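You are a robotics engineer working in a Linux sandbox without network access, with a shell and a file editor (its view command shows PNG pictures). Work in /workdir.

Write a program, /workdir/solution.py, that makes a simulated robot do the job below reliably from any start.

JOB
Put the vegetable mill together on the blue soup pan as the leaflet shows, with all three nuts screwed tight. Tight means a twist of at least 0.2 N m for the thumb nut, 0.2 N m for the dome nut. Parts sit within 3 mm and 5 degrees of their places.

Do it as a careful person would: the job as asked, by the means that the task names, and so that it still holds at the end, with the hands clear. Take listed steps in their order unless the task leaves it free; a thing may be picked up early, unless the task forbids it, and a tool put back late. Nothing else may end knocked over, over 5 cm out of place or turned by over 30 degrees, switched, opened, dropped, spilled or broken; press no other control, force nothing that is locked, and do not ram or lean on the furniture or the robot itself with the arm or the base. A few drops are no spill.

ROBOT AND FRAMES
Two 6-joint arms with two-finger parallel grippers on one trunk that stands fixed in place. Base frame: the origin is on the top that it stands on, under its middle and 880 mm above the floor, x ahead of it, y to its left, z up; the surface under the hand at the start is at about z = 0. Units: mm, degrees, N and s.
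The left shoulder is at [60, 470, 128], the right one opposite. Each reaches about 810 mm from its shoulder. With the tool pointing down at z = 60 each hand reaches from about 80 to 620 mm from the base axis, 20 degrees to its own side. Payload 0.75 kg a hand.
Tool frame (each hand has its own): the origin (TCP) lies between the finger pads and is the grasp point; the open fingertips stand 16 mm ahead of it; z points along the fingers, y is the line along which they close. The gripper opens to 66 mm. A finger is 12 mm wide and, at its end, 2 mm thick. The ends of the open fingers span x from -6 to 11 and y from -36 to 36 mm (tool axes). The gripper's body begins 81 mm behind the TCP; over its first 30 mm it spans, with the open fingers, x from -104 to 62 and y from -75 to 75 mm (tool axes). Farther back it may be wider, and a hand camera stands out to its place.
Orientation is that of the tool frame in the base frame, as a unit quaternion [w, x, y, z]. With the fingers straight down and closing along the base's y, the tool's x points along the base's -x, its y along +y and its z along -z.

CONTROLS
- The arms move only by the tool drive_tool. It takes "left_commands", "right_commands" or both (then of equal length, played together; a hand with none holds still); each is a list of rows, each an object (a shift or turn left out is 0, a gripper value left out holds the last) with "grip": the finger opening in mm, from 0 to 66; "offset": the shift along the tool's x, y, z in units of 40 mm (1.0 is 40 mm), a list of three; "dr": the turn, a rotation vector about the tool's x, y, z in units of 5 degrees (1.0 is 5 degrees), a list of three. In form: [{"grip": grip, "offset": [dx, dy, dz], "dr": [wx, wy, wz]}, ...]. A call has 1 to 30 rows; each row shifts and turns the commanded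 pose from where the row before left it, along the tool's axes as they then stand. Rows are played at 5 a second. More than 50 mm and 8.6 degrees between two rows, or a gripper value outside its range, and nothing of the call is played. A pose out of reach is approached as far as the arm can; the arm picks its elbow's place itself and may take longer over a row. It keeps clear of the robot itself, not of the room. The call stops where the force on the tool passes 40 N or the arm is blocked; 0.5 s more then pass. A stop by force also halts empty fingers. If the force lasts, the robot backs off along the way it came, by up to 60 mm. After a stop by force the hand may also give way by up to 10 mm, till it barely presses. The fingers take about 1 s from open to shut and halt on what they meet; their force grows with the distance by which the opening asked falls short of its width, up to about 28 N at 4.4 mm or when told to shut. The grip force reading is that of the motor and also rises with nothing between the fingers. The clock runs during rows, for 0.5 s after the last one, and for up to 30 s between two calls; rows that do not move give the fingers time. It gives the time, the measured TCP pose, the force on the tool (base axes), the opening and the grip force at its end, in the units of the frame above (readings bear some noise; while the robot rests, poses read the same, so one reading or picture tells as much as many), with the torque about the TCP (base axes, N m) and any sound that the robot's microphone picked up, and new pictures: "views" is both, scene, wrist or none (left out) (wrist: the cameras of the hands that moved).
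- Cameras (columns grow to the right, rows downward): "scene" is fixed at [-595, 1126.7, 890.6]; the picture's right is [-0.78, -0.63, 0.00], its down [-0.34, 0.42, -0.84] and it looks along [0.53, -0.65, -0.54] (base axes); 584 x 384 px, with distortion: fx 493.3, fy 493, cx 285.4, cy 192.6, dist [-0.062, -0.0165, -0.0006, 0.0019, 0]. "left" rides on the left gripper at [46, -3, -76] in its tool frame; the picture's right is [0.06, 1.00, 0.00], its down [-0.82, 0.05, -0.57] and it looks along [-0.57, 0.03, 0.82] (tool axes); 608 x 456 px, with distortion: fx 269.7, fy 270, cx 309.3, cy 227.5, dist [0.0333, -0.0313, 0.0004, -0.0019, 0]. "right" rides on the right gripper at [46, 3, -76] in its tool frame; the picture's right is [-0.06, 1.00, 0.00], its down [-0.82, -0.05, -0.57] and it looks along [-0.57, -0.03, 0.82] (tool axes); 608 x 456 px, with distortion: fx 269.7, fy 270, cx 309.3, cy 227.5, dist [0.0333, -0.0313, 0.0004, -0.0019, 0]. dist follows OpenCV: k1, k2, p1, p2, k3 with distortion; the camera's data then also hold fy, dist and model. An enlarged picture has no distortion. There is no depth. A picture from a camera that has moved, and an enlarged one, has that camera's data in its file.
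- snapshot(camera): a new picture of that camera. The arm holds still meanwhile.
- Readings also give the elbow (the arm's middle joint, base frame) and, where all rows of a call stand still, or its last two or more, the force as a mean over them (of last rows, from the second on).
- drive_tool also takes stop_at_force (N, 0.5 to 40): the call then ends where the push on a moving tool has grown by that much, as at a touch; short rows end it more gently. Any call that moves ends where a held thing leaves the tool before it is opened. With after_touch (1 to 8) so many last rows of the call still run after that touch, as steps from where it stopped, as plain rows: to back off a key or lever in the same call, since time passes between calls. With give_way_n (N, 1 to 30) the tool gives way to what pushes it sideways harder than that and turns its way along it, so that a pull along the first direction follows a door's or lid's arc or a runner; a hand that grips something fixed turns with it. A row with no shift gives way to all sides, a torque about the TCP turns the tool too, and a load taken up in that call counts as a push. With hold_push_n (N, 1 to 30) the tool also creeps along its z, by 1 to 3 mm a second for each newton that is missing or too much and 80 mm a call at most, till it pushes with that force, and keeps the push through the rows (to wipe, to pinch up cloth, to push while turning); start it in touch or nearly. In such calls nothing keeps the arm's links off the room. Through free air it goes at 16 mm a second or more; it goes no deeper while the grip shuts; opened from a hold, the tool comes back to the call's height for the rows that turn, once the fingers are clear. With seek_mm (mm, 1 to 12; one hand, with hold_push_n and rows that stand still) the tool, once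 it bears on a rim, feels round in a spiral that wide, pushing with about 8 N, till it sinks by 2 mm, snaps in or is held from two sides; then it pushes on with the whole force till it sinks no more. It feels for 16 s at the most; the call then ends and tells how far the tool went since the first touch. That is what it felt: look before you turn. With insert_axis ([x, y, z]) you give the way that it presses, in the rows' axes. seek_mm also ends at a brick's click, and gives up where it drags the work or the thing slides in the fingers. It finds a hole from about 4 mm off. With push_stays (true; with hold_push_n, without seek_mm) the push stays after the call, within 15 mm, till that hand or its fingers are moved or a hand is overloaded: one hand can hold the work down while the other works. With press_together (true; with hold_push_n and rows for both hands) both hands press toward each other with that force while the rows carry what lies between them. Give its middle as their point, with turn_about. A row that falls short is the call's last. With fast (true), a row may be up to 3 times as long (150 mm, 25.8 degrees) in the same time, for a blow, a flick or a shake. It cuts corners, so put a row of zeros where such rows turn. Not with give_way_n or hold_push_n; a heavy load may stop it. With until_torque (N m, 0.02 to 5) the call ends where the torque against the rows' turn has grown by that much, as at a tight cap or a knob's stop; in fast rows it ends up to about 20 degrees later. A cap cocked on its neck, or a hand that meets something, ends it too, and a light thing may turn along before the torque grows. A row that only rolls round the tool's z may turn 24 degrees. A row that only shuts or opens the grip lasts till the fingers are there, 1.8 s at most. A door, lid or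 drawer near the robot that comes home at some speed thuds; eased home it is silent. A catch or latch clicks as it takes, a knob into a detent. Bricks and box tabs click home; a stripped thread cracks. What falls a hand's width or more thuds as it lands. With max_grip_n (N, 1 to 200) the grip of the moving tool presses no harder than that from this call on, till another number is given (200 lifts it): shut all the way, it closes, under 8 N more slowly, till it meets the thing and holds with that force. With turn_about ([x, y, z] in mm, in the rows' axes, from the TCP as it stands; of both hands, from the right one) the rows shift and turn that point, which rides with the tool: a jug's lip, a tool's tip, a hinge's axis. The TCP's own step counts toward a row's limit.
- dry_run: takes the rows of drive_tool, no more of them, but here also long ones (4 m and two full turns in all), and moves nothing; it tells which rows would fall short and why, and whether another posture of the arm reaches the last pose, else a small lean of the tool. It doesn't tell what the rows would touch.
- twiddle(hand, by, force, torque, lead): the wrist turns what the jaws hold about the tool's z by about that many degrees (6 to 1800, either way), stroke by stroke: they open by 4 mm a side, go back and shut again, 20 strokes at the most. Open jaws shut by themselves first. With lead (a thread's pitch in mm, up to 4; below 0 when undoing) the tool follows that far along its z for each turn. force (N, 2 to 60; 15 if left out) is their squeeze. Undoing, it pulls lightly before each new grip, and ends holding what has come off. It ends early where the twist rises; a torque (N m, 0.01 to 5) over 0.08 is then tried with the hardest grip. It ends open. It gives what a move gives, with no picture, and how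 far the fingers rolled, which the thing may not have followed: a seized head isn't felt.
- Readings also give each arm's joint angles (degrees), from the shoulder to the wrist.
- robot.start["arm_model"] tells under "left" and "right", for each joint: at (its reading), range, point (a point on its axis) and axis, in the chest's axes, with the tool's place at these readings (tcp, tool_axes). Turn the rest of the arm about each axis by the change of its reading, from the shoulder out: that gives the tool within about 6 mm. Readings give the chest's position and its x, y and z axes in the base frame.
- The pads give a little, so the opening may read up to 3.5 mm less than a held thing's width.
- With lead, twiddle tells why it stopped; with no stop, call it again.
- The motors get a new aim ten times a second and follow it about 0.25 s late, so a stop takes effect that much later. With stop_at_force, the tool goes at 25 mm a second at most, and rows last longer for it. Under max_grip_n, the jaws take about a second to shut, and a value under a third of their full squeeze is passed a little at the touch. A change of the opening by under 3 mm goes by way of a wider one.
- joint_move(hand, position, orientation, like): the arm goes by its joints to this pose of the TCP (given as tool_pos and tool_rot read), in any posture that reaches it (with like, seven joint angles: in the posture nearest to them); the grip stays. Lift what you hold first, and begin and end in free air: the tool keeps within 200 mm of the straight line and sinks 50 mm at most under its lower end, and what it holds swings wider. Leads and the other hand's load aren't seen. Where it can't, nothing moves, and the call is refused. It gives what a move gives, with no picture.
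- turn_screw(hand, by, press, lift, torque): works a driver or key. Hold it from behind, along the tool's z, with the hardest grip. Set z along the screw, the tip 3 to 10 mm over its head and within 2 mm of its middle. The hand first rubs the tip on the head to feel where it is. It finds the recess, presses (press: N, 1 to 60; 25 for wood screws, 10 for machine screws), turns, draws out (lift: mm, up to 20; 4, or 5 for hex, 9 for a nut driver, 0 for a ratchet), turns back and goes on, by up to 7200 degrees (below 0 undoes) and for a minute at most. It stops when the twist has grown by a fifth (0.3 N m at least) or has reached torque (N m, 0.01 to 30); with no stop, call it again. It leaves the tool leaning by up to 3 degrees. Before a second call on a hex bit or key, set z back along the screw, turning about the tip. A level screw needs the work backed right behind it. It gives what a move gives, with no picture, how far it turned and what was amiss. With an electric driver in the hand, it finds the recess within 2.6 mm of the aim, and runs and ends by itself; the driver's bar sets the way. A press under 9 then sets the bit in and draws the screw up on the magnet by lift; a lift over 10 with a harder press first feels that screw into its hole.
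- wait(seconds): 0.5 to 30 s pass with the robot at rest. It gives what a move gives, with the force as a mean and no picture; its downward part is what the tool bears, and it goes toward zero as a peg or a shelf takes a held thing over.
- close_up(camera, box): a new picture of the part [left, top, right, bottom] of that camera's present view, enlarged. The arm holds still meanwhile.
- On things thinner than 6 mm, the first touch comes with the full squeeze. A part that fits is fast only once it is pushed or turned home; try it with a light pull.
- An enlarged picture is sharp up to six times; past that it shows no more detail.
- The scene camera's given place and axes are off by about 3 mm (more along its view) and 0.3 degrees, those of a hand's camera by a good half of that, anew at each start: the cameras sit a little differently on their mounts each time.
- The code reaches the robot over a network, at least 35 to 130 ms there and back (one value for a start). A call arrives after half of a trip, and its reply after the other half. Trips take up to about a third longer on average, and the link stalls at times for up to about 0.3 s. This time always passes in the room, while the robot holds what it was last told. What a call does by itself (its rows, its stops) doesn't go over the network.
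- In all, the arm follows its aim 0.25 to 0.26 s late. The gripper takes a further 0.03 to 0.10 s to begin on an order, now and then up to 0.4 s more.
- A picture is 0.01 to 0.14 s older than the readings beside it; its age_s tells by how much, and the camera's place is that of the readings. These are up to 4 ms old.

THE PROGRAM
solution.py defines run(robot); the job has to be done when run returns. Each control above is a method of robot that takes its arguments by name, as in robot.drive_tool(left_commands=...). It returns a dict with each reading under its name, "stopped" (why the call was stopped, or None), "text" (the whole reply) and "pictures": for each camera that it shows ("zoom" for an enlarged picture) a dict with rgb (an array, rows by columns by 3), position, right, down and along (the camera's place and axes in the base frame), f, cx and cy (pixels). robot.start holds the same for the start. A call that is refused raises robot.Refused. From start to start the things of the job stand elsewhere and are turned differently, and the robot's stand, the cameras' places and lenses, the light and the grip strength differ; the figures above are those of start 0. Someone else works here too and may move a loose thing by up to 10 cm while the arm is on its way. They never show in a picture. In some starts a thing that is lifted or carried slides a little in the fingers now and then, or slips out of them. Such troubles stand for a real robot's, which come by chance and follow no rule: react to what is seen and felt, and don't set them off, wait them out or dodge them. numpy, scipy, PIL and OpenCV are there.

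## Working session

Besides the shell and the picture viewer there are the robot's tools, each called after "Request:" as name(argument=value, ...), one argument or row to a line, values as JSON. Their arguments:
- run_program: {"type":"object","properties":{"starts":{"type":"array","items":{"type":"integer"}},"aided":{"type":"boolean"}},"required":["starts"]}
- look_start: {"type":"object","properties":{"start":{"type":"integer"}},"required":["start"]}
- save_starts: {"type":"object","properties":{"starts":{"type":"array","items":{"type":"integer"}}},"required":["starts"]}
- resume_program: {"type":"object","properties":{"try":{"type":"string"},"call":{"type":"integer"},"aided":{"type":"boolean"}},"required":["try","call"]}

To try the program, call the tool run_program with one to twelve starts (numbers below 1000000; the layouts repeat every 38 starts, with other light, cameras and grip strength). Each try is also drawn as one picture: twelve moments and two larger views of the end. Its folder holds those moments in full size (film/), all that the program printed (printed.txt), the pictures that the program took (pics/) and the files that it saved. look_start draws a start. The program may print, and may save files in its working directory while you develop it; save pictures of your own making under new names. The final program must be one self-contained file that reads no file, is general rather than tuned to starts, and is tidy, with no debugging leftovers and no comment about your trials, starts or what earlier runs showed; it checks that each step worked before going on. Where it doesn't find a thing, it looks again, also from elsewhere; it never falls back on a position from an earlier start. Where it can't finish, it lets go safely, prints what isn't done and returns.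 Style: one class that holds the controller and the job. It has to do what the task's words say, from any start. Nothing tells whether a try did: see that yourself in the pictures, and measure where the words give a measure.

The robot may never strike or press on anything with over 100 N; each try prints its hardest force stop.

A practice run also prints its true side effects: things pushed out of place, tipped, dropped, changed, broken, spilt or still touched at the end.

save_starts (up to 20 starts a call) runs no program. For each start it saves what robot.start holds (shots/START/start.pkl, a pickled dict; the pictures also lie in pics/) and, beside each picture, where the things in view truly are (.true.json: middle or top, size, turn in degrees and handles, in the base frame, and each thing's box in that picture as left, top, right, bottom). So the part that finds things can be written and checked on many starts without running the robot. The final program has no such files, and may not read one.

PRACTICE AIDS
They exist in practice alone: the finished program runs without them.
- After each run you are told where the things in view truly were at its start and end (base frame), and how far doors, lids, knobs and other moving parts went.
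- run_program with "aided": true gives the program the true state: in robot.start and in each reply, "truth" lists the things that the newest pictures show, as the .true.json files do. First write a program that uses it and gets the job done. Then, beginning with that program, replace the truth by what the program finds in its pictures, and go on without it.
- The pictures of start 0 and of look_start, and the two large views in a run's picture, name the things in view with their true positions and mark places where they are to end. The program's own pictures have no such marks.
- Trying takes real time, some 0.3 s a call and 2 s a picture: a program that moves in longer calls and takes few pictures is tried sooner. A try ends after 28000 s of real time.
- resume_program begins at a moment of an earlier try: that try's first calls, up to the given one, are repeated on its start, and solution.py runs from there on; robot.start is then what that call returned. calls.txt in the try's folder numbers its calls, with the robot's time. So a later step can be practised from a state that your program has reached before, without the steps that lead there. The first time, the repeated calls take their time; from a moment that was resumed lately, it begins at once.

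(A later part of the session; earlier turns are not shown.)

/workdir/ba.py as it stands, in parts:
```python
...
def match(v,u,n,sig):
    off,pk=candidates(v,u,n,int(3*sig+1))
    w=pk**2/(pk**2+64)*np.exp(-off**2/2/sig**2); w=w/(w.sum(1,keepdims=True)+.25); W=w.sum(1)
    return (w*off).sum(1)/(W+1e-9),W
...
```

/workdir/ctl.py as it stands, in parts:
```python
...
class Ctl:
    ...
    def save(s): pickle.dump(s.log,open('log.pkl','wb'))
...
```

```bash
cd /workdir && cat src/f_planning.py
```

```text
    # ------------------------------------------------------------ keeping clear

    def load(self, hand):
        return next((name for name, thing in self.things.items() if thing.on == hand), None)

    def cloud(self, name):
        return carry(self.pose(name), SHAPES[name].cloud)

    def obstacles(self, *but):
        """Points on everything that stands on the counter."""
        clouds = [ROBOT] + [self.cloud(name) for name in self.things if name not in but and not self.holder(name)]
        if 'board' in self.things:
            clouds.append(APPLIANCES + self.pose('board')[:3, 3])
            clouds += [carry(self.beside_board(), SHAPES['leaflet'].cloud)] * ('leaflet' not in self.things)
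        return np.vstack(clouds)

    def arm_cloud(self, hand):
        tool, load = self.tool(hand), self.load(hand)
        chain = [backed(tool, 110)[:3, 3], backed(tool, HAND_LENGTH)[:3, 3], elbow_at(hand, self.arms[hand].joints)]
        links = [np.linspace(a, b, 10)[:, None] + 35 * ALL_WAYS for a, b in zip(chain, chain[1:])]
        body = [dots((-25, 25), range(-75, 76, 25), -95), dots(range(-104, 65, 21), (-14, 14), -85),
                *(dots(0, (-40, 40), z) for z in range(-70, 20, 20))]
        return np.vstack([*np.vstack(links), carry(tool, np.vstack(body)), *([self.cloud(load)] if load else [])])

    def gauge(self, hand):
        """A function that gives the free room round an arm and its load at a posture, and where the tool is then."""
        load, blocks = self.load(hand), gripper(self.arms[hand].opening)
        cloud = np.vstack([self.obstacles(), self.arm_cloud(OTHER[hand])])
        lowest = np.r_[dots(0, (-35, 35), 16), BODY]
        if load:
            points, ways = carry(self.pose_in(hand, load), SHAPES[load].cloud), ALL_WAYS @ self.pose_in(hand, load)[:3, :3].T
            blocks, lowest = blocks + [np.c_[ways, (points @ ways.T).max(0)]], np.r_[lowest, points]

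        def room(joints):
            tool = self.tool(hand, joints)
            return min(clearance(hand, tool, blocks, cloud), carry(tool, lowest)[:, 2].min() - 20), tool[:3, 3]
        return room

    def route(self, hand, goal):
        """Postures that lead to a true pose of the tool: over what is in the way, by as little as is safe, or round it."""
        start, finish = self.arms[hand].joints, inverse(hand, within_reach(hand, self.reading_for(hand, goal)))
        room = self.gauge(hand)
        ends = [room(start), room(finish)]

        def free(joints):
            spare, place = room(joints)
            return spare >= min(margin, *(least - 4 + .15 * norm(place - end) for least, end in ends))

        def nearby():
            joints = np.clip((start, finish)[self.rng.integers(2)] + self.rng.normal(size=6) * .3, JOINT_MIN, JOINT_MAX)
            return np.clip(raised(hand, joints, self.rng.uniform(100, 400)), JOINT_MIN + .1, JOINT_MAX - .1)

        for margin in (25 + 2 * self.setbacks, 15):
            for height in (0, *np.arange(min(end[2] for _, end in ends) + 25, 430, 25)):
                postures = [start, raised(hand, start, height), raised(hand, finish, height), finish]
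                if all(map(free, through(postures, 20)[::-1])):
                    return postures
            if postures := way_round(start, finish, free, nearby):
                return postures
        raise RuntimeError(f'the {hand} hand has no free way')

    def travel(self, hand, goal):
        if not self.arms[OTHER[hand]].parked and self.arms[OTHER[hand]].post is None:
            self.park(OTHER[hand])
        self.withdraw(hand)
        self.follow(hand, through(self.route(hand, goal), 30 if self.load(hand) else 40))

    def park(self, hand):
        self.withdraw(hand)
        self.follow(hand, through(self.route(hand, frame(SHOULDER[hand] * (3, .85, 2.55)) @ DOWN), 40))
        self.arms[hand].parked = True

    def withdraw(self, hand):
        """Leave the work the way the hand came in: upward with a part, else backward with open fingers."""
        arm = self.arms[hand]
        if arm.way_out and self.load(hand):
            self.glide(hand, lifted(self.tool(hand), arm.way_out), 8)
        elif arm.way_out:
            self.grip(hand, arm.wide)
            self.glide(hand, backed(self.tool(hand), arm.way_out))
        arm.way_out, arm.post = 0, None
        self.bring_in_step(hand)

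    # ------------------------------------------------------------ searching

    def viewpoint(self, hands, points, weights):
        """The hand and pose from which most of these points can be seen, and how well each."""
        options, cloud = [], self.obstacles()
        safe = 'leaflet' in self.things and all(arm.views >= 3 for arm in self.arms.values())
        for hand in hands:
            arm = self.arms[hand]
            free = np.pad(self.clear_of_fingers(arm.view)[1:-1, 1:-1] > .5, 1).astype(np.uint8)
            free = np.minimum(cv2.distanceTransform(free, cv2.DIST_L2, 3) / 35, 1)
            for x, y, z, yaw, lean in self.rng.uniform((90, -380, 230 if safe else 320, -180, -10),
                                                       (420, 490, 320, 180, 20), (900, 5)):
                tool = frame((x, y, z), rz(rad(yaw)) @ ry(rad(lean))) @ DOWN
                if strain(hand, tool) < 1:
                    local = carry(inv(tool @ arm.mount), points)
                    columns, rows = pixels(arm.view, local).astype(int).clip(0, arm.view.size - 1).T
                    seen = free[rows, columns] * (local[:, 2] > 20) * np.clip(2.2 - norm(local, axis=1) / 300, 0, 1)
                    effort = 1 + .04 * np.abs(inverse(hand, tool) - arm.joints).sum() + .2 * arm.parked
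                    options.append((weights @ seen / effort, effort, hand, tool, seen))
        best = (0, None)
        for most, effort, hand, tool, seen in sorted(options, key=lambda option: -option[0])[:150]:
            if most > best[0] and clearance(hand, tool, gripper(66), cloud) > 35:
                seen = seen * ~self.screened(points, (tool @ self.arms[hand].mount)[:3, 3])
                best = max(best, (weights @ seen / effort, (hand, tool, seen)), key=lambda option: option[0])
        if best[1] is None:
            raise RuntimeError('there is no place to look from')
        return best[1]

    def view_more(self, points, weights, hands=SHOULDER):
        """Go where most is to be seen. Gives the hand, and lowers the weights of what it sees."""
        hand, tool, seen = self.viewpoint([hand for hand in hands if not self.load(hand)], points, weights)
        self.withdraw(hand)
        self.grip(hand, 66)
        self.travel(hand, tool)
        weights *= 1 - .8 * seen
        return hand

    def find(self, *names, views=14):
        """Look from one place after another until these things are found and both arms know their errors."""
        points = dots(range(-30, 520, 25), range(-460, 800, 25), 22)
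        unseen, hinted = np.ones(len(points)), {}
        for _ in range(views):
            wanted = [name for name in names if name not in self.things]
            novices = [hand for hand, arm in self.arms.items() if arm.views < 3]
            if not wanted and not novices:
                return
            hints = {name: self.hints[name] for name in wanted if name in self.hints}
            hints.update({name: self.pose(name)[:3, 3] for name in self.things if novices and not wanted})
            for name, place in hints.items():
                if name not in hinted or norm(place - hinted[name]) > 30:
                    hinted[name] = place
                    unseen += 6 * np.exp(-(norm(points[:, :2] - place[:2], axis=1) / 90) ** 2)
            unseen *= self.on_counter(points)
            hand = self.view_more(points, unseen, novices if novices and len(wanted) < 3 else SHOULDER)
            self.survey(hand)

    def inspect(self, name, *places, views=2):
        """Look at a thing and at the bowl from wherever these places on the thing show best."""
        points = carry(self.pose(name), np.vstack(places))
        weights = np.ones(len(points))
        for _ in range(views):
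            self.look(self.view_more(points, weights), 'bowl', name, closely=carry(self.pose('bowl'), (0, 0, 20)))

    def need(self, *names):
        self.find(*names)
        for name in names:
            if name not in self.things:
                raise RuntimeError(f'the {name} was not found')

    # ------------------------------------------------------------ choosing hands and grasps

    def effort(self, hand, tools, blocks=(), cloud=None):
        """What it costs a hand to pass these true poses of the tool; infinite where it cannot."""
        if any(norm(to_wrist(hand, tool)) > 625 for tool in tools):
            return np.inf
        error = inv(self.tool(hand, inverse(hand, tools[0]))) @ tools[0]
        cost = max(strain(hand, tool @ error) for tool in tools) + (inverse(hand, tools[0])[5] / 4) ** 2
        if cost < np.inf and blocks:
            room = min(min(clearance(hand, tool, blocks, cloud, keen=3), carry(tool, BODY)[:, 2].min()) for tool in tools)
            return np.inf if room < 3 else cost + (max(0, 22 - room) / 6) ** 2
        return cost

    def under_tips(self, tool):
        """The room between the fingertips and the counter or the board."""
        tips = carry(tool, (0, 0, 16))
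        return tips[2] - self.footing(tips)[0]

    def stance(self, name):
        """The pose that grasps refer to: a thing's own, but for one on its edge that in which it would lie flat."""
        pose = self.pose(name)
        return pose if pose[2, 2] > .92 else upright(*carry(pose, (0, 0, 4)) - (0, 0, 8), yaw_of(pose))

    def best_way(self, name, seats, grasps, opening, entry, origin=None):
        """The cheapest way to bring a thing, from where it is or from origin, to one of these poses, each given with a
        cost of its own. Gives (cost, hand, grasp, pose)."""
        best, cloud, blocks, costs = (np.inf, None, None, None), self.obstacles(name), gripper(opening), {}
        least = min([bias for bias, _ in seats], default=0)

        def cost(hand, tool, height):
            key = hand, height, (tool.round(2) + 0.).tobytes()
            if key not in costs:
                costs[key] = self.effort(hand, [tool, lifted(tool, height), backed(tool, 22)], blocks, cloud)
            return costs[key]

        if origin is None and self.holder(name):
            starts = [(-least, self.holder(name), self.pose_in(name, self.holder(name)))]
        else:
            origin = self.stance(name) if origin is None else origin
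            starts = [(bias - least + self.setbacks * self.rng.random() + cost(hand, origin @ grasp, 18), hand, grasp)
                      for hand in SHOULDER for bias, grasp in grasps if self.under_tips(origin @ grasp) > -1.5]
        for price, hand, grasp in sorted(starts, key=lambda start: start[0]):
            for bias, seat in seats:
                if price + bias < best[0]:
                    best = cheapest([best, (price + bias + cost(hand, seat @ grasp, entry + 8), hand, grasp, seat)])
        return best

    def turner(self, nut):
        """The cost and the hand for turning a nut that stands at this point."""
        return cheapest([(self.effort(hand, [plumb(hand, nut + (0, 0, z), 0) for z in (22, 34)]), hand)
                         for hand in SHOULDER])

    def knob_hold(self, axle, yaws, cloud):
        """The best way for the second hand to hold the crank at one of these yaws, as (cost, hand, yaw, grasp)."""
        hand, blocks, best = OTHER[self.turner(axle + (0, 0, 95))[1]], gripper(50), (np.inf, None, 0, None)
        for (bias, grasp), yaw in product(STRADDLES, yaws):
            if bias < best[0]:
                tool = upright(*axle, yaw) @ grasp
                cost = bias + self.effort(hand, [tool, backed(tool, 50)], blocks, cloud)
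                best = cheapest([best, (cost, hand, yaw, grasp)])
        return best

    def better_yaw(self, name, gain):
        """A yaw of the paddle or the crank at which the knob is easier to hold by that gain, if there is one."""
        now, best = (self.knob_hold(self.pose('paddle')[:3, 3], yaws, self.obstacles(name))
                     for yaws in ([yaw_of(self.pose(name))], range(0, 360, 5)))
        return best[2] if now[0] > best[0] + gain else None

    def ease_of(self, bowl):
        """What it would cost to turn the nuts and to hold the crank, with some reach to spare, with the bowl in this
        pose, and to have its handle over the other parts."""
        cost = sum(self.turner(carry(bowl, point))[0] for point in ((STUD, 0, 89), (-STUD, 0, 89), (0, 0, 103)))
        if cost < np.inf:
            cloud = np.vstack([self.obstacles(*PARTS), carry(bowl, SHAPES['bowl'].cloud)])
            cost += self.knob_hold(bowl[:3, 3] + (3, 7 * np.sign(bowl[1, 3]), 8), range(0, 360, 15), cloud)[0]
        ways = [norm((self.pose(name)[:3, 3] - carry(bowl, (0, -170, 0)))[:2]) for name in PARTS if name in self.things]
        return cost + sum(max(0, 130 - way) / 30 for way in ways[1:])

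    def seats(self, name):
        """The poses in which a part may be put on the mill, each with what it costs later on."""
        seats = [self.pose(PARTS[name].on) @ seat for seat in PARTS[name].seats]
        if name == 'bowl':
            return [(min(self.ease_of(seat), 50), seat) for seat in seats]
        if name == 'paddle':
            yaw = self.knob_hold(seats[0][:3, 3], range(0, 360, 10), self.obstacles('paddle'))[2]
            return [(min(2, abs(wrapped(yaw_of(seat) - yaw)) / 10), seat) for seat in seats]
        taken = [self.pose(nut)[:3, 3] for nut in NUTS if name in NUTS and nut in self.done]
        return [(0, seat) for seat in seats if all(norm(seat[:3, 3] - place) > STUD for place in taken)]

    def room_at(self, name, poses):
        """How far a thing would be from all others in each of these poses."""
        tree = KDTree(self.obstacles(name))
        return [tree.query(carry(pose, SHAPES[name].cloud))[0].min() for pose in poses]

    def free_places(self, name):
        """Poses in which a part can stand on the counter, each with a cost: it should be near both hands and alone."""
        places = np.array([point for point in dots(range(60, 400, 30), range(-240, 700, 30), 0)
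                           if self.footing(point) == (0, 0)])
        rooms = KDTree(self.obstacles(name)[:, :2]).query(places[:, :2])[0]
        costs = (np.maximum(0, 120 - rooms) / 25 + norm(places - self.pose(name)[:3, 3], axis=1) / 300
                 + sum(np.maximum(0, norm(places - SHOULDER[hand], axis=1) - 560) / 25 for hand in SHOULDER))
        options = [(costs[i], upright(*places[i], yaw)) for i in [i for i in np.argsort(costs) if rooms[i] > 35][:24]
                   for yaw in range(0, 360, 30)]
        return [option for option, room in zip(options, self.room_at(name, [pose for _, pose in options])) if room > 18]

    def next_move(self, name):
        """How to move a part next, as (hand, grasp, base, pose): onto its seat, or, where one hand can hardly do that,
        onto a free place on the counter."""
        part, seats = PARTS[name], self.seats(name)
        hold, detour = (part.grasps, part.opening), 50 if name in ('bowl', 'paddle') or self.holder(name) else 4
        cost, hand, grasp, seat = self.best_way(name, seats, *hold, part.entry + part.rest)
        best, places = (cost, hand, grasp, part.on, seat), self.free_places(name) if cost > detour else []
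        for tries in range(30):
            first, hand, grasp, place = self.best_way(name, places, *hold, 10)
            if first + detour + tries >= best[0]:
                break
            second = self.best_way(name, seats, *hold, part.entry + part.rest, place)[0]
            best = cheapest([best, (first + detour + second, hand, grasp, None, place)])
            places = [(bias, other) for bias, other in places if norm(other[:3, 3] - place[:3, 3]) > 1
                      or len(part.seats) < 3 and other is not place]
        if best[1] is None:
            raise RuntimeError(f'no hand can move the {name}')
        return *best[1:4], inv(self.pose(best[3])) @ best[4]
```

```bash
cd /workdir && ls runs/053_start217/pics | grep png | sort -n | tail -12 | tr '\n' ' '; echo; ls runs/053_start214/pics | grep png | sort -n | tr '\n' ' ' | cut -c1-6000; echo; awk '{print $1,$2,$4}' runs/053_start214/calls.txt | sed -n '1,2000p' | awk 'NR%25==0' | tr '\n' ';'
```

```text
1045_left.png 1051_left.png 1053_left.png 1055_left.png 1057_left.png 1060_left.png 1063_left.png 1064_zoom.png 1069_right.png 1070_zoom.png 1074_left.png 1075_zoom.png 
000_left.png 000_right.png 000_scene.png 007_left.png 008_zoom.png 009_zoom.png 010_zoom.png 011_zoom.png 012_zoom.png 016_left.png 017_zoom.png 019_zoom.png 020_zoom.png 024_left.png 025_zoom.png 030_right.png 031_zoom.png 032_zoom.png 034_zoom.png 035_zoom.png 040_left.png 041_zoom.png 042_zoom.png 043_zoom.png 049_right.png 050_zoom.png 051_zoom.png 052_zoom.png 057_right.png 058_zoom.png 063_left.png 066_left.png 068_left.png 078_left.png 081_left.png 083_left.png 086_left.png 098_left.png 101_left.png 105_left.png 107_left.png 118_left.png 123_left.png 127_left.png 129_left.png 132_left.png 139_left.png 142_left.png 144_left.png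 146_left.png 156_left.png 160_left.png 164_left.png 166_left.png 168_left.png 174_left.png 177_left.png 179_left.png 181_left.png 195_left.png 199_left.png 206_right.png 208_right.png 210_right.png 220_right.png 223_right.png 226_right.png 235_right.png 239_right.png 244_left.png 246_left.png 248_left.png 255_left.png 257_left.png 259_left.png 260_zoom.png 297_left.png 301_left.png 306_right.png 308_right.png 310_right.png 317_right.png 320_right.png 322_right.png 333_right.png 337_right.png 342_left.png 344_left.png 345_zoom.png 347_left.png 356_left.png 359_left.png 361_left.png 362_zoom.png 375_left.png 378_left.png 380_left.png 381_zoom.png 407_left.png 411_left.png 416_left.png 418_left.png 420_left.png 434_left.png 438_left.png 441_left.png 442_zoom.png 452_left.png 453_zoom.png 456_left.png 460_left.png 461_zoom.png 464_left.png 465_zoom.png 468_left.png 469_zoom.png 472_left.png 476_left.png 477_zoom.png 480_left.png 481_zoom.png 485_right.png 488_right.png 489_zoom.png 493_right.png 494_zoom.png 498_left.png 499_zoom.png 502_left.png 503_zoom.png 506_left.png 507_zoom.png 510_left.png 511_zoom.png 515_left.png 516_zoom.png 520_left.png 521_zoom.png 525_right.png 526_zoom.png 529_right.png 534_left.png 535_zoom.png 538_left.png 539_zoom.png 542_left.png 543_zoom.png 547_right.png 548_zoom.png 551_right.png 552_zoom.png 556_right.png 560_left.png 561_zoom.png 564_left.png 565_zoom.png 568_left.png 569_zoom.png 572_left.png 573_zoom.png 577_left.png 578_zoom.png 582_left.png 583_zoom.png 586_left.png 587_zoom.png 590_left.png 591_zoom.png 594_left.png 595_zoom.png 600_right.png 601_zoom.png 605_left.png 606_zoom.png 610_right.png 611_zoom.png 615_left.png 616_zoom.png 619_left.png 620_zoom.png 624_left.png 625_zoom.png 629_left.png 630_zoom.png 633_left.png 634_zoom.png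 637_left.png 638_zoom.png 641_left.png 642_zoom.png 647_right.png 648_zoom.png 652_left.png 653_zoom.png 656_left.png 657_zoom.png 662_right.png 663_zoom.png 666_right.png 671_left.png 672_zoom.png 675_left.png 676_zoom.png 679_left.png 680_zoom.png 685_right.png 688_right.png 692_left.png 693_zoom.png 697_left.png 698_zoom.png 701_left.png 702_zoom.png 705_left.png 706_zoom.png 710_right.png 711_zoom.png 714_right.png 715_zoom.png 719_left.png 720_zoom.png 723_left.png 724_zoom.png 729_left.png 730_zoom.png 733_left.png 734_zoom.png 738_right.png 741_right.png 745_left.png 746_zoom.png 749_left.png 750_zoom.png 754_left.png 758_right.png 759_zoom.png 763_left.png 764_zoom.png 767_left.png 768_zoom.png 772_right.png 773_zoom.png 776_right.png 777_zoom.png 781_left.png 782_zoom.png 785_left.png 786_zoom.png 790_left.png 791_zoom.png 795_right.png 796_zoom.png 799_right.png 800_zoom.png 804_left.png 805_zoom.png 808_left.png 809_zoom.png 813_left.png 814_zoom.png 817_left.png 818_zoom.png 822_left.png 825_left.png 826_zoom.png 829_left.png 830_zoom.png 833_left.png 834_zoom.png 838_right.png 839_zoom.png 842_right.png 847_left.png 848_zoom.png 851_left.png 852_zoom.png 855_left.png 856_zoom.png 860_left.png 861_zoom.png 865_right.png 866_zoom.png 869_right.png 870_zoom.png 874_left.png 875_zoom.png 878_left.png 879_zoom.png 882_left.png 883_zoom.png 886_left.png 887_zoom.png 890_left.png 891_zoom.png 896_right.png 897_zoom.png 900_right.png 901_zoom.png 905_left.png 906_zoom.png 909_left.png 910_zoom.png 913_left.png 914_zoom.png 918_right.png 919_zoom.png 923_left.png 924_zoom.png 927_left.png 932_left.png 933_zoom.png 938_right.png 942_left.png 943_zoom.png 946_left.png 947_zoom.png 951_left.png 952_zoom.png 955_left.png 956_zoom.png 959_left.png 960_zoom.png 963_left.png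 964_zoom.png 969_left.png 970_zoom.png 974_right.png 975_zoom.png 978_right.png 982_left.png 983_zoom.png 986_left.png 987_zoom.png 992_right.png 993_zoom.png 998_left.png 999_zoom.png 1002_left.png 1003_zoom.png 1008_left.png 1009_zoom.png 1012_left.png 1013_zoom.png 1016_left.png 1017_zoom.png 1021_left.png 1022_zoom.png 1026_right.png 1027_zoom.png 1031_left.png 1032_zoom.png 1035_left.png 1036_zoom.png 1040_right.png 1041_zoom.png 1044_right.png 1045_zoom.png 1049_left.png 1052_left.png 1053_zoom.png 1058_right.png 1059_zoom.png 1062_right.png 1066_left.png 1067_zoom.png 1070_left.png 1071_zoom.png 1074_left.png 

25 36.7 snapshot;50 77.0 drive_tool;75 105.6 drive_tool;100 127.4 snapshot;125 162.4 drive_tool;150 186.7 snapshot;175 220.2 drive_tool;200 259.3 drive_tool;225 296.3 snapshot;250 317.2 drive_tool;275 346.4 snapshot;300 375.0 drive_tool;325 407.6 drive_tool;350 427.2 drive_tool;375 457.6 drive_tool;400 484.2 snapshot;425 518.8 drive_tool;450 563.2 close_up;475 606.1 snapshot;500 655.2 drive_tool;525 695.9 snapshot;550 743.0 drive_tool;575 779.6 close_up;600 828.3 drive_tool;625 877.8 drive_tool;650 927.5 drive_tool;675 971.9 snapshot;700 1026.1 drive_tool;725 1065.7 drive_tool;750 1110.5 drive_tool;775 1151.8 drive_tool;800 1195.8 drive_tool;825 1240.0 close_up;850 1287.2 snapshot;875 1340.1 drive_tool;900 1386.6 close_up;925 1432.5 snapshot;950 1488.1 snapshot;975 1528.8 drive_tool;1000 1573.7 drive_tool;
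```

```bash
cd /workdir && cat > /tmp/mont.py <<'E'
import sys
from PIL import Image, ImageDraw
run=sys.argv[1]; names=sys.argv[2].split(','); out=sys.argv[3] if len(sys.argv)>3 else 'v/m.png'
import glob
ims=[]
for n in names:
    f=glob.glob(f'runs/{run}/pics/{int(n):03d}_*.png')[0]
    im=Image.open(f).convert('RGB').resize((608,456)); ImageDraw.Draw(im).text((4,4),f.split('/')[-1],fill=(255,255,0)); ims.append(im)
c=min(3,len(ims)) if len(ims)!=4 else 2; r=(len(ims)+c-1)//c
W=Image.new('RGB',(608*c,456*r))
for i,im in enumerate(ims): W.paste(im,(608*(i%c),456*(i//c)))
W.save(out)
E
python3 /tmp/mont.py 053_start217 1063,1064,1074,1075 v/m1.png; python3 /tmp/mont.py 053_start214 411,416,418,420,434,438 v/m2.png; sed -n '392,425p' runs/053_start214/calls.txt | tr '\n' ';'
```

```text
392 470.6 s drive_tool;393 472.5 s drive_tool;394 472.6 s snapshot;395 479.5 s drive_tool;396 481.7 s drive_tool;397 481.8 s snapshot;398 483.2 s drive_tool;399 484.1 s drive_tool;400 484.2 s snapshot;401 484.5 s close_up;402 485.5 s drive_tool;403 486.3 s drive_tool;404 487.1 s drive_tool;405 488.0 s drive_tool;406 488.8 s drive_tool;407 489.7 s drive_tool;408 490.5 s joint_move;409 492.6 s drive_tool;410 494.9 s drive_tool;411 495.0 s snapshot;412 495.4 s close_up;413 497.3 s drive_tool;414 500.0 s drive_tool;415 500.1 s snapshot;416 501.8 s drive_tool;417 505.2 s drive_tool;418 505.3 s snapshot;419 505.6 s close_up;420 507.9 s drive_tool;421 511.8 s drive_tool;422 511.9 s snapshot;423 512.2 s close_up;424 514.4 s drive_tool;425 518.8 s drive_tool;
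```

View /workdir/v/m1.png

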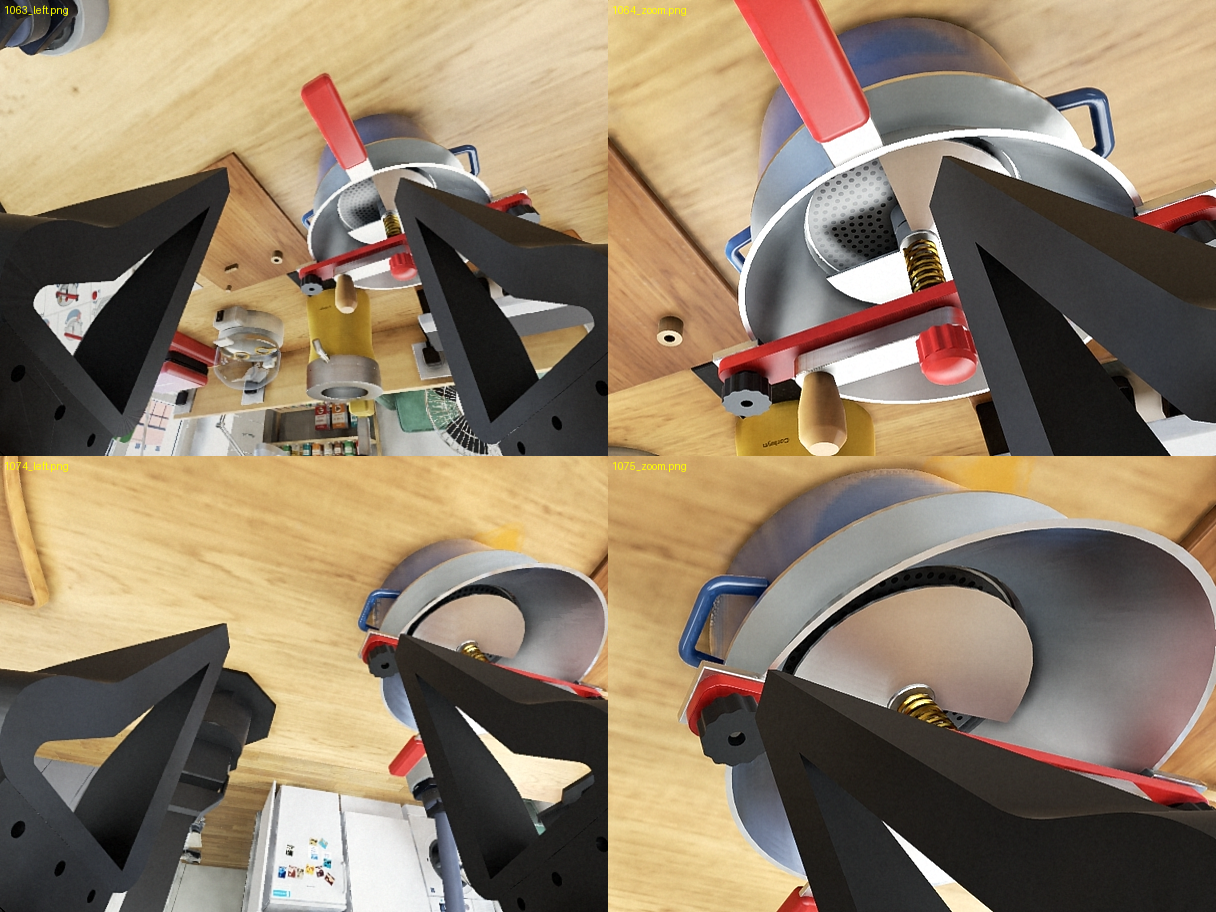

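View /workdir/v/m2.png

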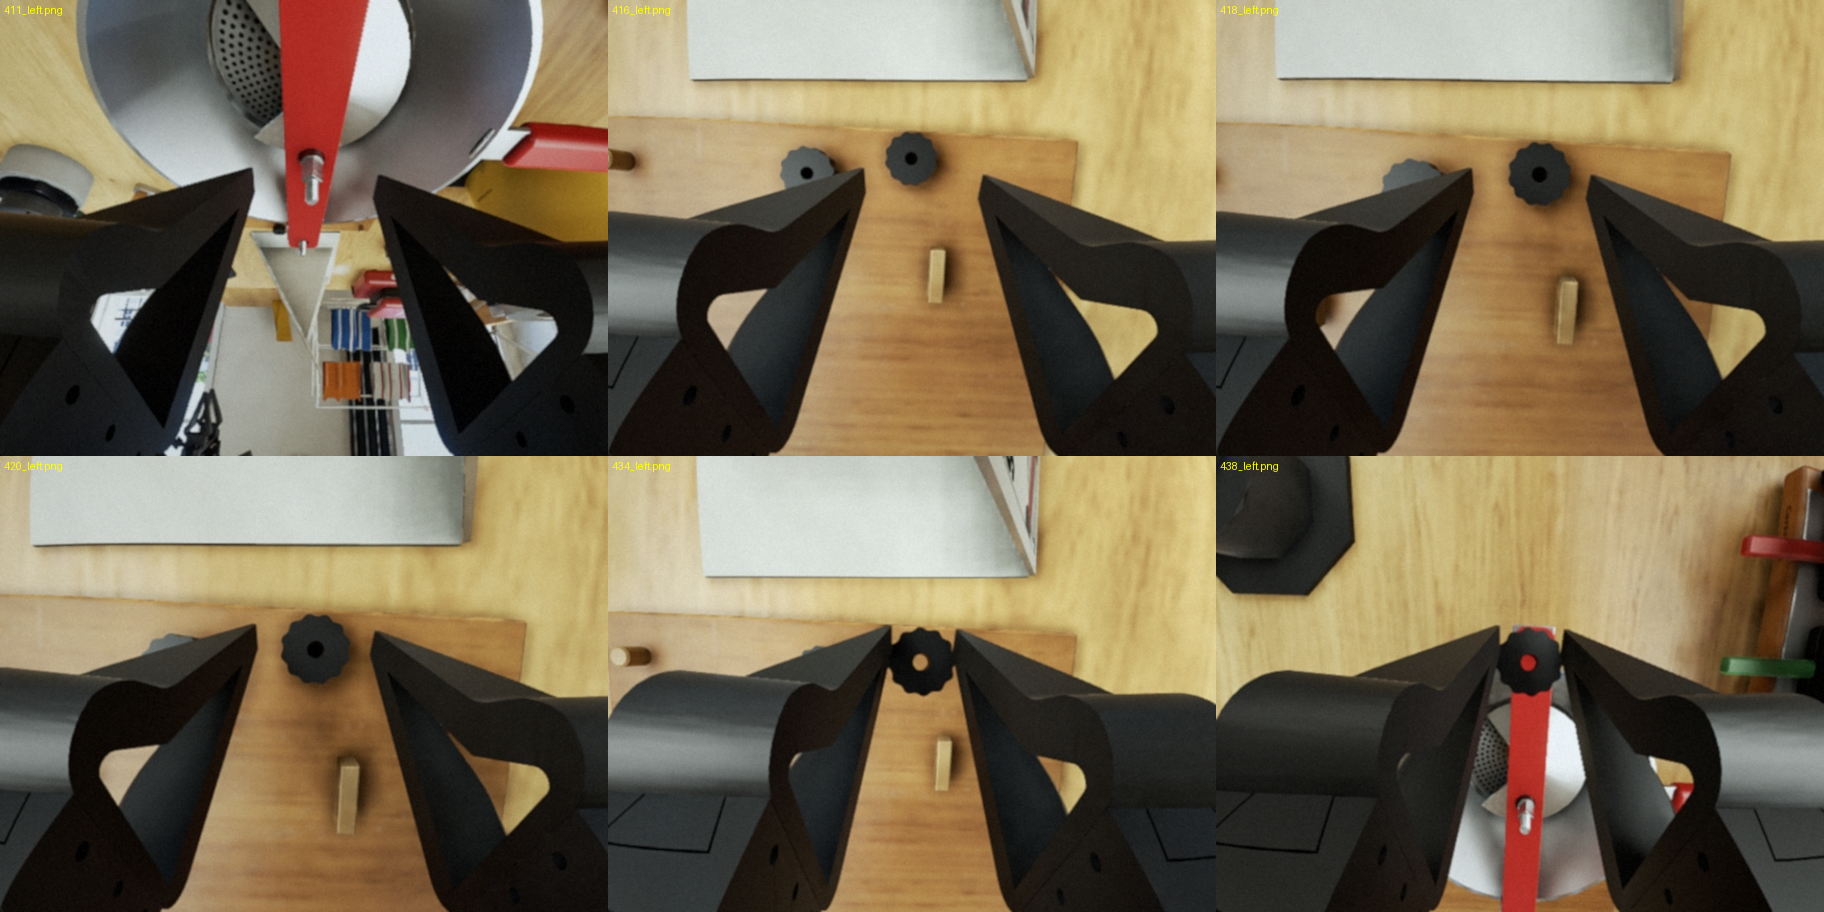

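```bash
cd /workdir && python3 /tmp/mont.py 053_start214 438,441,442,452,453,456 v/m2.png; sed -n '380,412p' runs/053_start214/calls.txt | tr '\n' ';'; sed -n '/^PARTS/,/^}/p' src/c2_parts.py | head -60; grep -n "def " src/c2_parts.py
```

```text
380 460.2 s snapshot;381 461.1 s drive_tool;382 461.9 s drive_tool;383 462.7 s drive_tool;384 463.6 s drive_tool;385 464.4 s drive_tool;386 465.2 s drive_tool;387 466.0 s drive_tool;388 466.8 s drive_tool;389 467.6 s drive_tool;390 468.4 s drive_tool;391 469.2 s drive_tool;392 470.6 s drive_tool;393 472.5 s drive_tool;394 472.6 s snapshot;395 479.5 s drive_tool;396 481.7 s drive_tool;397 481.8 s snapshot;398 483.2 s drive_tool;399 484.1 s drive_tool;400 484.2 s snapshot;401 484.5 s close_up;402 485.5 s drive_tool;403 486.3 s drive_tool;404 487.1 s drive_tool;405 488.0 s drive_tool;406 488.8 s drive_tool;407 489.7 s drive_tool;408 490.5 s joint_move;409 492.6 s drive_tool;410 494.9 s drive_tool;411 495.0 s snapshot;412 495.4 s close_up;PARTS = {
    'bowl': part('pan', 73, on_wall(86.4, 52.8, 30.4, BOWL_SIDES), 2.5, 30, 14, period=180, play=(4, 3, 4), firm=(.15, .1)),
    'disc': part('bowl', 3, pinches(12), 21, 40, 10, play=(3, 3, 0), firm=(.2, .2)),
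    'paddle': part('disc', 5, pinches(61), 10, 36, 14, firm=(.3, 2)),
    'spring': part('paddle', 25, pinches(28), 18, 40, 75, play=(4, 8, 0), firm=(.3, 3)),
    'bar': part('bowl', 74, ACROSS_BAR, 25, 46, 34, period=180, firm=(.4, .3)),
    **{name: part('bowl', 82, pinches(12.5), 25, 44, 12, rest=7, places=(STUD, -STUD), play=(3, 12, 0)) for name in NUTS},
    'crank': part('paddle', 77.5, pinches(10, 17, (0, 180)) + pinches(33, KNOB, cost=8), 20.5, 42, 23, period=360,
                  play=(3.5, 11, 15), firm=(1.5, 5)),
    'dome': part('paddle', 88.5, pinches(11), 25, 44, 12, rest=7, play=(3, 12, 0)),
}
3:def pinches(height, x=0, yaws=range(0, 360, 15), cost=0):
10:def on_wall(radius, z, slope, costs):
16:def plumb(hand, point, roll):
21:def part(on, height, grasps, width, opening, entry, period=15, rest=0, places=(0,), play=(3, 5, 5), firm=(1.5, 2)):
64:def within_reach(hand, tool):
69:def clearance(hand, tool, blocks, cloud, keen=1):
81:def way_round(start, finish, free, draw):
83:    def grow(tree, target):
101:def cheapest(options):
```

View /workdir/v/m2.png

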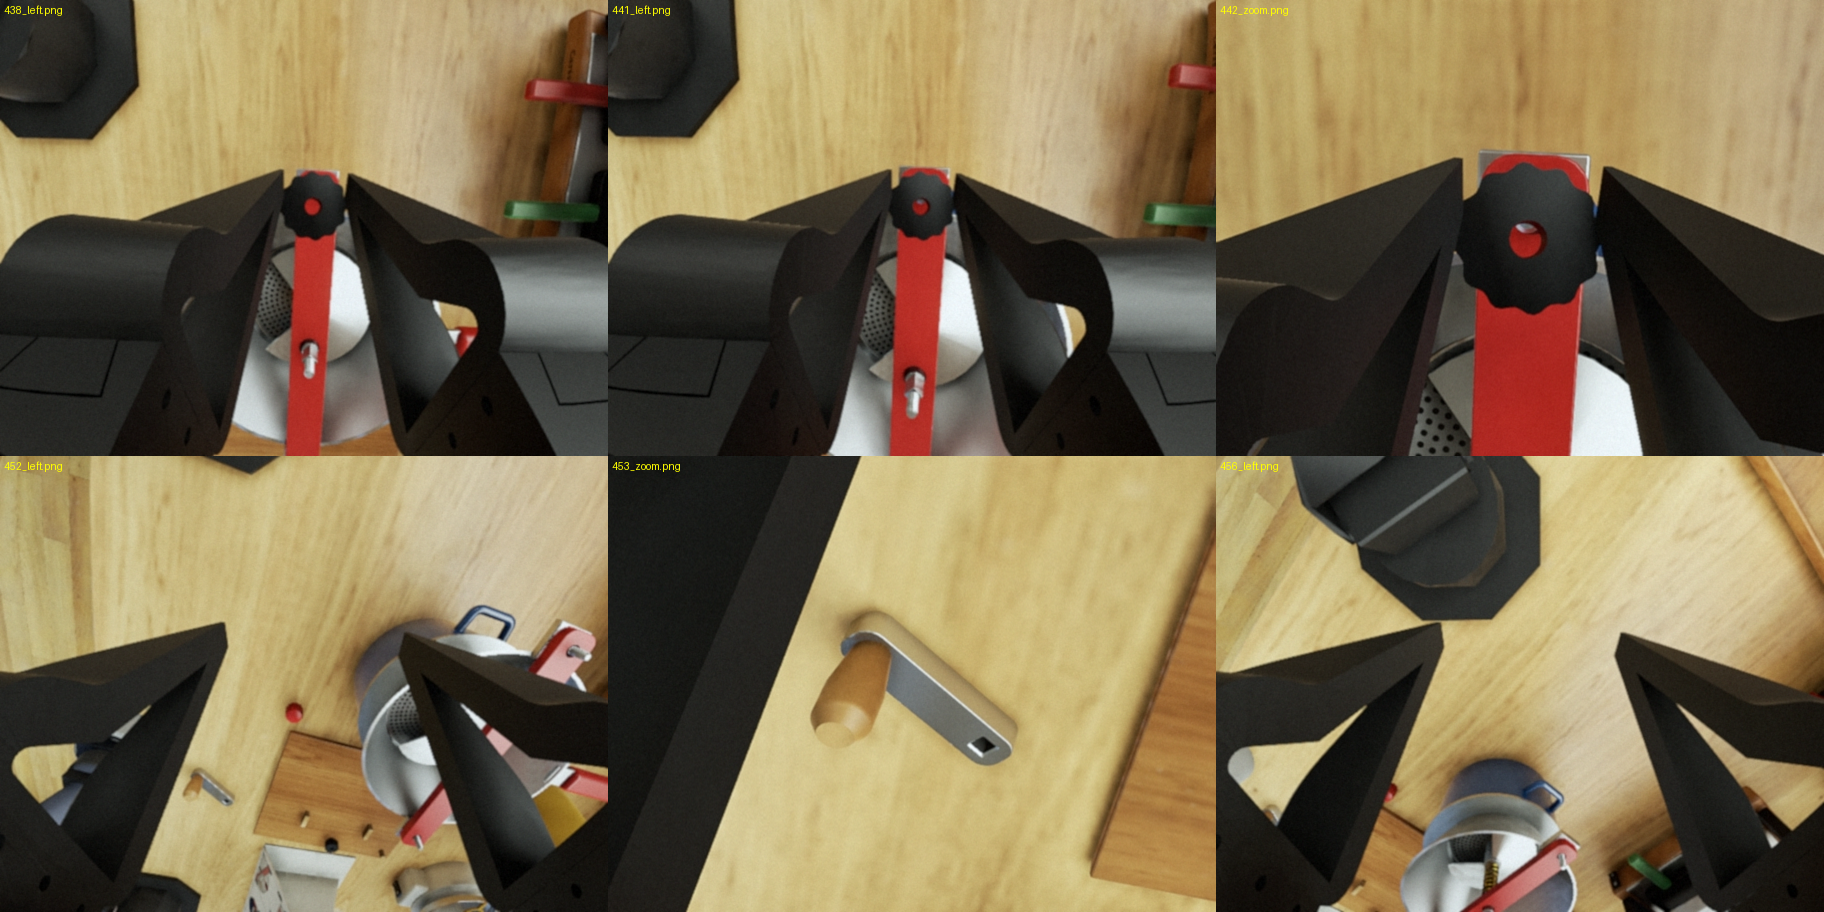

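```bash
cd /workdir && for s in 199 202 223 214; do echo "== $s"; cat runs/053_start$s/printed.txt | head -8 | cut -c1-110; grep -n joint_move runs/053_start$s/calls.txt | head -12 | tr '\n' ';'; echo; done; for r in runs/050_* runs/04[6-9]_*; do [ -f $r/printed.txt ] && grep -H "left the tool" $r/printed.txt | cut -c1-110; done; sed -n 1,25p src/c2_parts.py
```

```text
== 199
Setback: stopped in row 1 (right hand): the held thing left the tool; the commanded pose is now the measured o
443:443 553.0 s joint_move;670:670 875.8 s joint_move;698:698 912.2 s joint_move;987:987 1284.9 s joint_move;
== 202
Setback: stopped in row 1 (left hand): the held thing left the tool; the commanded pose is now the measured on
Setback: the bar does not go home.
117:117 172.0 s joint_move;542:542 705.6 s joint_move;672:672 894.8 s joint_move;1005:1005 1339.8 s joint_move;
== 223
Setback: the bar is not where it was.
Setback: stopped in row 1 (left hand): the held thing left the tool; the commanded pose is now the measured on
Setback: the nut 2 is not where it was.
270:270 302.4 s joint_move;401:401 495.7 s joint_move;529:529 674.0 s joint_move;800:800 1018.6 s joint_move;
== 214
Setback: the bowl does not go home.
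Setback: the bar does not go home.
Setback: stopped in row 1 (left hand): the held thing left the tool; the commanded pose is now the measured on
Setback: the nut 1 was not found.
Setback: the nut 1 was not found.
Setback: the nut 1 was not found.
Setback: the nut 1 was not found.
Setback: the nut 1 was not found.
408:408 490.5 s joint_move;
runs/050_start155/printed.txt:Setback: stopped in row 9 (left hand): the held thing left the tool; the command
runs/050_start169/printed.txt:Setback: stopped in row 7 (right hand): the held thing left the tool; the comman
runs/050_start177/printed.txt:Setback: stopped in row 8 (left hand): the held thing left the tool; the command
runs/050_start180/printed.txt:Setback: stopped in row 10 (right hand): the held thing left the tool; the comma
runs/046_start57/printed.txt:Setback: stopped in row 9 (left hand): the held thing left the tool; the commande
runs/048_start87/printed.txt:Setback: stopped in row 1 (left hand): the held thing left the tool; the commande
runs/049_start116/printed.txt:Setback: stopped in row 14 (left hand): the held thing left the tool; the comman
runs/049_start151/printed.txt:Setback: stopped in row 8 (left hand): the held thing left the tool; the command
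# ---------------------------------------------------------------- the leaflet's steps, grasps and surroundings

def pinches(height, x=0, yaws=range(0, 360, 15), cost=0):
    """Grasps with the fingertips at this point of a part, from above or leaning, each with its cost."""
    leans = {0: 0, 15: .75, -15: .75, 30: 1.5, -30: 1.5, 45: 15, -45: 15}
    return [(cost + price, frame((x, 0, height + min(30, abs(lean)) / 9), rz(rad(yaw)) @ ry(rad(lean))) @ backed(DOWN, 9))
            for yaw in yaws for lean, price in leans.items()]


def on_wall(radius, z, slope, costs):
    """Grasps of a round wall of that slope; costs tells where around it."""
    return [(cost, upright(yaw=angle) @ frame((radius, 0, z), ry(rad(slope)) @ rz(side * np.pi / 2)) @ DOWN)
            for angle, cost in costs.items() for side in BOTH]


def plumb(hand, point, roll):
    """The tool pointing down at a point, with its last joint at that angle."""
    return upright(*point, deg(np.arctan2(*(point - SHOULDER[hand])[1::-1])) - roll) @ DOWN


def part(on, height, grasps, width, opening, entry, period=15, rest=0, places=(0,), play=(3, 5, 5), firm=(1.5, 2)):
    """A step of the leaflet. The part's seats lie on another part, at that height and every period degrees round.
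    It begins to engage at entry above them and slides down to rest; play (mm, tilt, yaw) is how far off it may sit,
    and firm (mm, tilt) how well the seat fixes its height and tilt."""
    return SimpleNamespace(on=on, seats=[upright(x, 0, height, yaw) for x in places for yaw in range(0, 360, period)],
```

```bash
cd /workdir && cat > /tmp/around.py <<'E'
import sys,glob,re
run,call=sys.argv[1],int(sys.argv[2])
L=[l.split() for l in open(f'runs/{run}/calls.txt')]
pics=sorted((int(re.match(r'(\d+)',f.split('/')[-1]).group(1)),f) for f in glob.glob(f'runs/{run}/pics/*.png'))[3:]
pc=[int(l[0]) for l in L if l[3] in('snapshot','close_up')]
m=dict(zip(pc,pics))
b=[c for c in pc if c<call][-3:]; a=[c for c in pc if c>call][:3]
print([(c,m[c][0]) for c in b+a]); print(' '.join(f'{l[0]}:{l[1]}:{l[3][:4]}' for l in L[call-14:call+2]))
print(','.join(str(m[c][0]) for c in b+a))
E
for x in "199 443" "202 117" "223 401" "223 270"; do set -- $x; python3 /tmp/around.py 053_start$1 $2; done; sed -n 25,62p src/c2_parts.py
```

```text
[(415, 459), (424, 468), (440, 485), (447, 492), (449, 494), (451, 496)]
430:539.2:driv 431:540.4:driv 432:541.6:driv 433:542.8:driv 434:544.0:driv 435:545.2:driv 436:546.4:driv 437:547.6:driv 438:548.4:driv 439:549.4:driv 440:549.5:snap 441:550.7:driv 442:552.1:driv 443:553.0:join 444:556.6:driv 445:560.8:driv
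459,468,485,492,494,496
[(107, 129), (109, 131), (115, 138), (121, 145), (125, 150), (127, 152)]
104:160.6:driv 105:160.7:snap 106:162.1:driv 107:162.2:snap 108:163.4:driv 109:163.5:snap 110:164.5:driv 111:165.3:driv 112:166.1:driv 113:167.7:driv 114:169.6:driv 115:169.7:snap 116:171.2:driv 117:172.0:join 118:173.4:driv 119:178.8:driv
129,131,138,145,150,152
[(371, 413), (379, 421), (398, 441), (404, 447), (406, 449), (407, 450)]
388:482.3:driv 389:483.4:driv 390:484.7:driv 391:485.9:driv 392:487.0:driv 393:488.2:driv 394:489.3:driv 395:490.5:driv 396:491.2:driv 397:492.4:driv 398:492.4:snap 399:493.6:driv 400:495.0:driv 401:495.7:join 402:498.1:driv 403:500.5:driv
413,421,441,447,449,450
[(260, 294), (262, 296), (268, 302), (274, 309), (277, 312), (281, 317)]
257:290.8:driv 258:290.9:snap 259:292.2:driv 260:292.3:snap 261:293.4:driv 262:293.4:snap 263:294.4:driv 264:295.1:driv 265:295.9:driv 266:297.2:driv 267:299.0:driv 268:299.1:snap 269:301.6:driv 270:302.4:join 271:304.6:driv 272:308.8:driv
294,296,302,309,312,317
    return SimpleNamespace(on=on, seats=[upright(x, 0, height, yaw) for x in places for yaw in range(0, 360, period)],
                           grasps=grasps, width=width, opening=opening, entry=entry, rest=rest, firm=firm,
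                           play=(*play[:2], max(play[2], 8 * (period == 15))))


BOWL_SIDES = {-65: 0, -115: 0, -45: 2, -135: 2, 90: 4, 70: 5, 110: 5, 45: 7, 135: 7}
ACROSS_BAR = [grasp for height, x, cost in ((3.5, 0, 0), (7.5, 0, 3), (5, 28, 14), (5, -28, 14), (5, 50, 25), (5, -50, 25))
              for grasp in pinches(height, x, (0, 180), cost)]
PARTS = {
    'bowl': part('pan', 73, on_wall(86.4, 52.8, 30.4, BOWL_SIDES), 2.5, 30, 14, period=180, play=(4, 3, 4), firm=(.15, .1)),
    'disc': part('bowl', 3, pinches(12), 21, 40, 10, play=(3, 3, 0), firm=(.2, .2)),
    'paddle': part('disc', 5, pinches(61), 10, 36, 14, firm=(.3, 2)),
    'spring': part('paddle', 25, pinches(28), 18, 40, 75, play=(4, 8, 0), firm=(.3, 3)),
    'bar': part('bowl', 74, ACROSS_BAR, 25, 46, 34, period=180, firm=(.4, .3)),
    **{name: part('bowl', 82, pinches(12.5), 25, 44, 12, rest=7, places=(STUD, -STUD), play=(3, 12, 0)) for name in NUTS},
    'crank': part('paddle', 77.5, pinches(10, 17, (0, 180)) + pinches(33, KNOB, cost=8), 20.5, 42, 23, period=360,
                  play=(3.5, 11, 15), firm=(1.5, 5)),
    'dome': part('paddle', 88.5, pinches(11), 25, 44, 12, rest=7, play=(3, 12, 0)),
}
LEANING_PADDLE = upright(z=50) @ step([0, 0, 0, -.27, .1, 0]) @ upright(z=-50)
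BESIDE_HUB = pinches(4, 50, (0, 180)) + pinches(4, -50, (0, 180))
# The tool reaching in from the side, with a finger on either side of the crank's knob; from the paddle's foot.
STRADDLES = [((skew / 15) ** 2 + (12 - dip) / 8 + short,
              frame((KNOB, 0, 110), rz(rad(180 + skew)) @ ry(rad(dip - 90))) @ backed(DOWN, 3 + short) @ upright(yaw=180))
             for short in (0, 6) for skew in sorted(range(-24, 25, 6), key=abs) for dip in (12, 4)]
STROKE, TIGHT = 160, .2

# Things to keep clear of: the robot's own mast and arm bases and, from the board's middle, the room that is left
# to the appliances behind it and at the counter's end.
ROBOT = np.vstack([circle(48, z) for z in (10, 35, 60)] + [circle(30, z, 10) for z in (85, 110)]
                  + [circle(20, z, 8, x=-.33 * (z - 85)) for z in range(130, 560, 25)]
                  + [circle(100, z, 24) + (*shoulder[:2], 0) for shoulder in SHOULDER.values() for z in (10, 60)])
APPLIANCES = np.vstack([dots(185, range(-500, 800, 25), z) for z in (20, 50, 80, 110)]
                       + [dots((215, 255), range(-20, 190, 20), z) for z in (140, 170, 200, 225)]
                       + [dots(range(-20, 140, 25), 835, z) for z in range(60, 340, 30)])
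BODY = np.r_[dots((-104, 64), (-30, 30), -81), dots(0, (-75, 75), -81), dots((-60, 60), (-60, 60), -220)]
ALL_WAYS = np.array([way / norm(way) for way in np.array(list(np.ndindex(3, 3, 3))) - 1. if way.any()])
```

```bash
cd /workdir && python3 /tmp/mont.py 053_start199 468,485,492 v/a.png; python3 /tmp/mont.py 053_start202 131,138,145 v/b.png; python3 /tmp/mont.py 053_start223 296,302,309 v/c.png; python3 -c "
from PIL import Image
W=Image.new('RGB',(1824,1368))
for i,n in enumerate('abc'): W.paste(Image.open(f'v/{n}.png'),(0,456*i))
W.resize((1520,1140)).save('v/m.png')"
```

```text
(no output)
```

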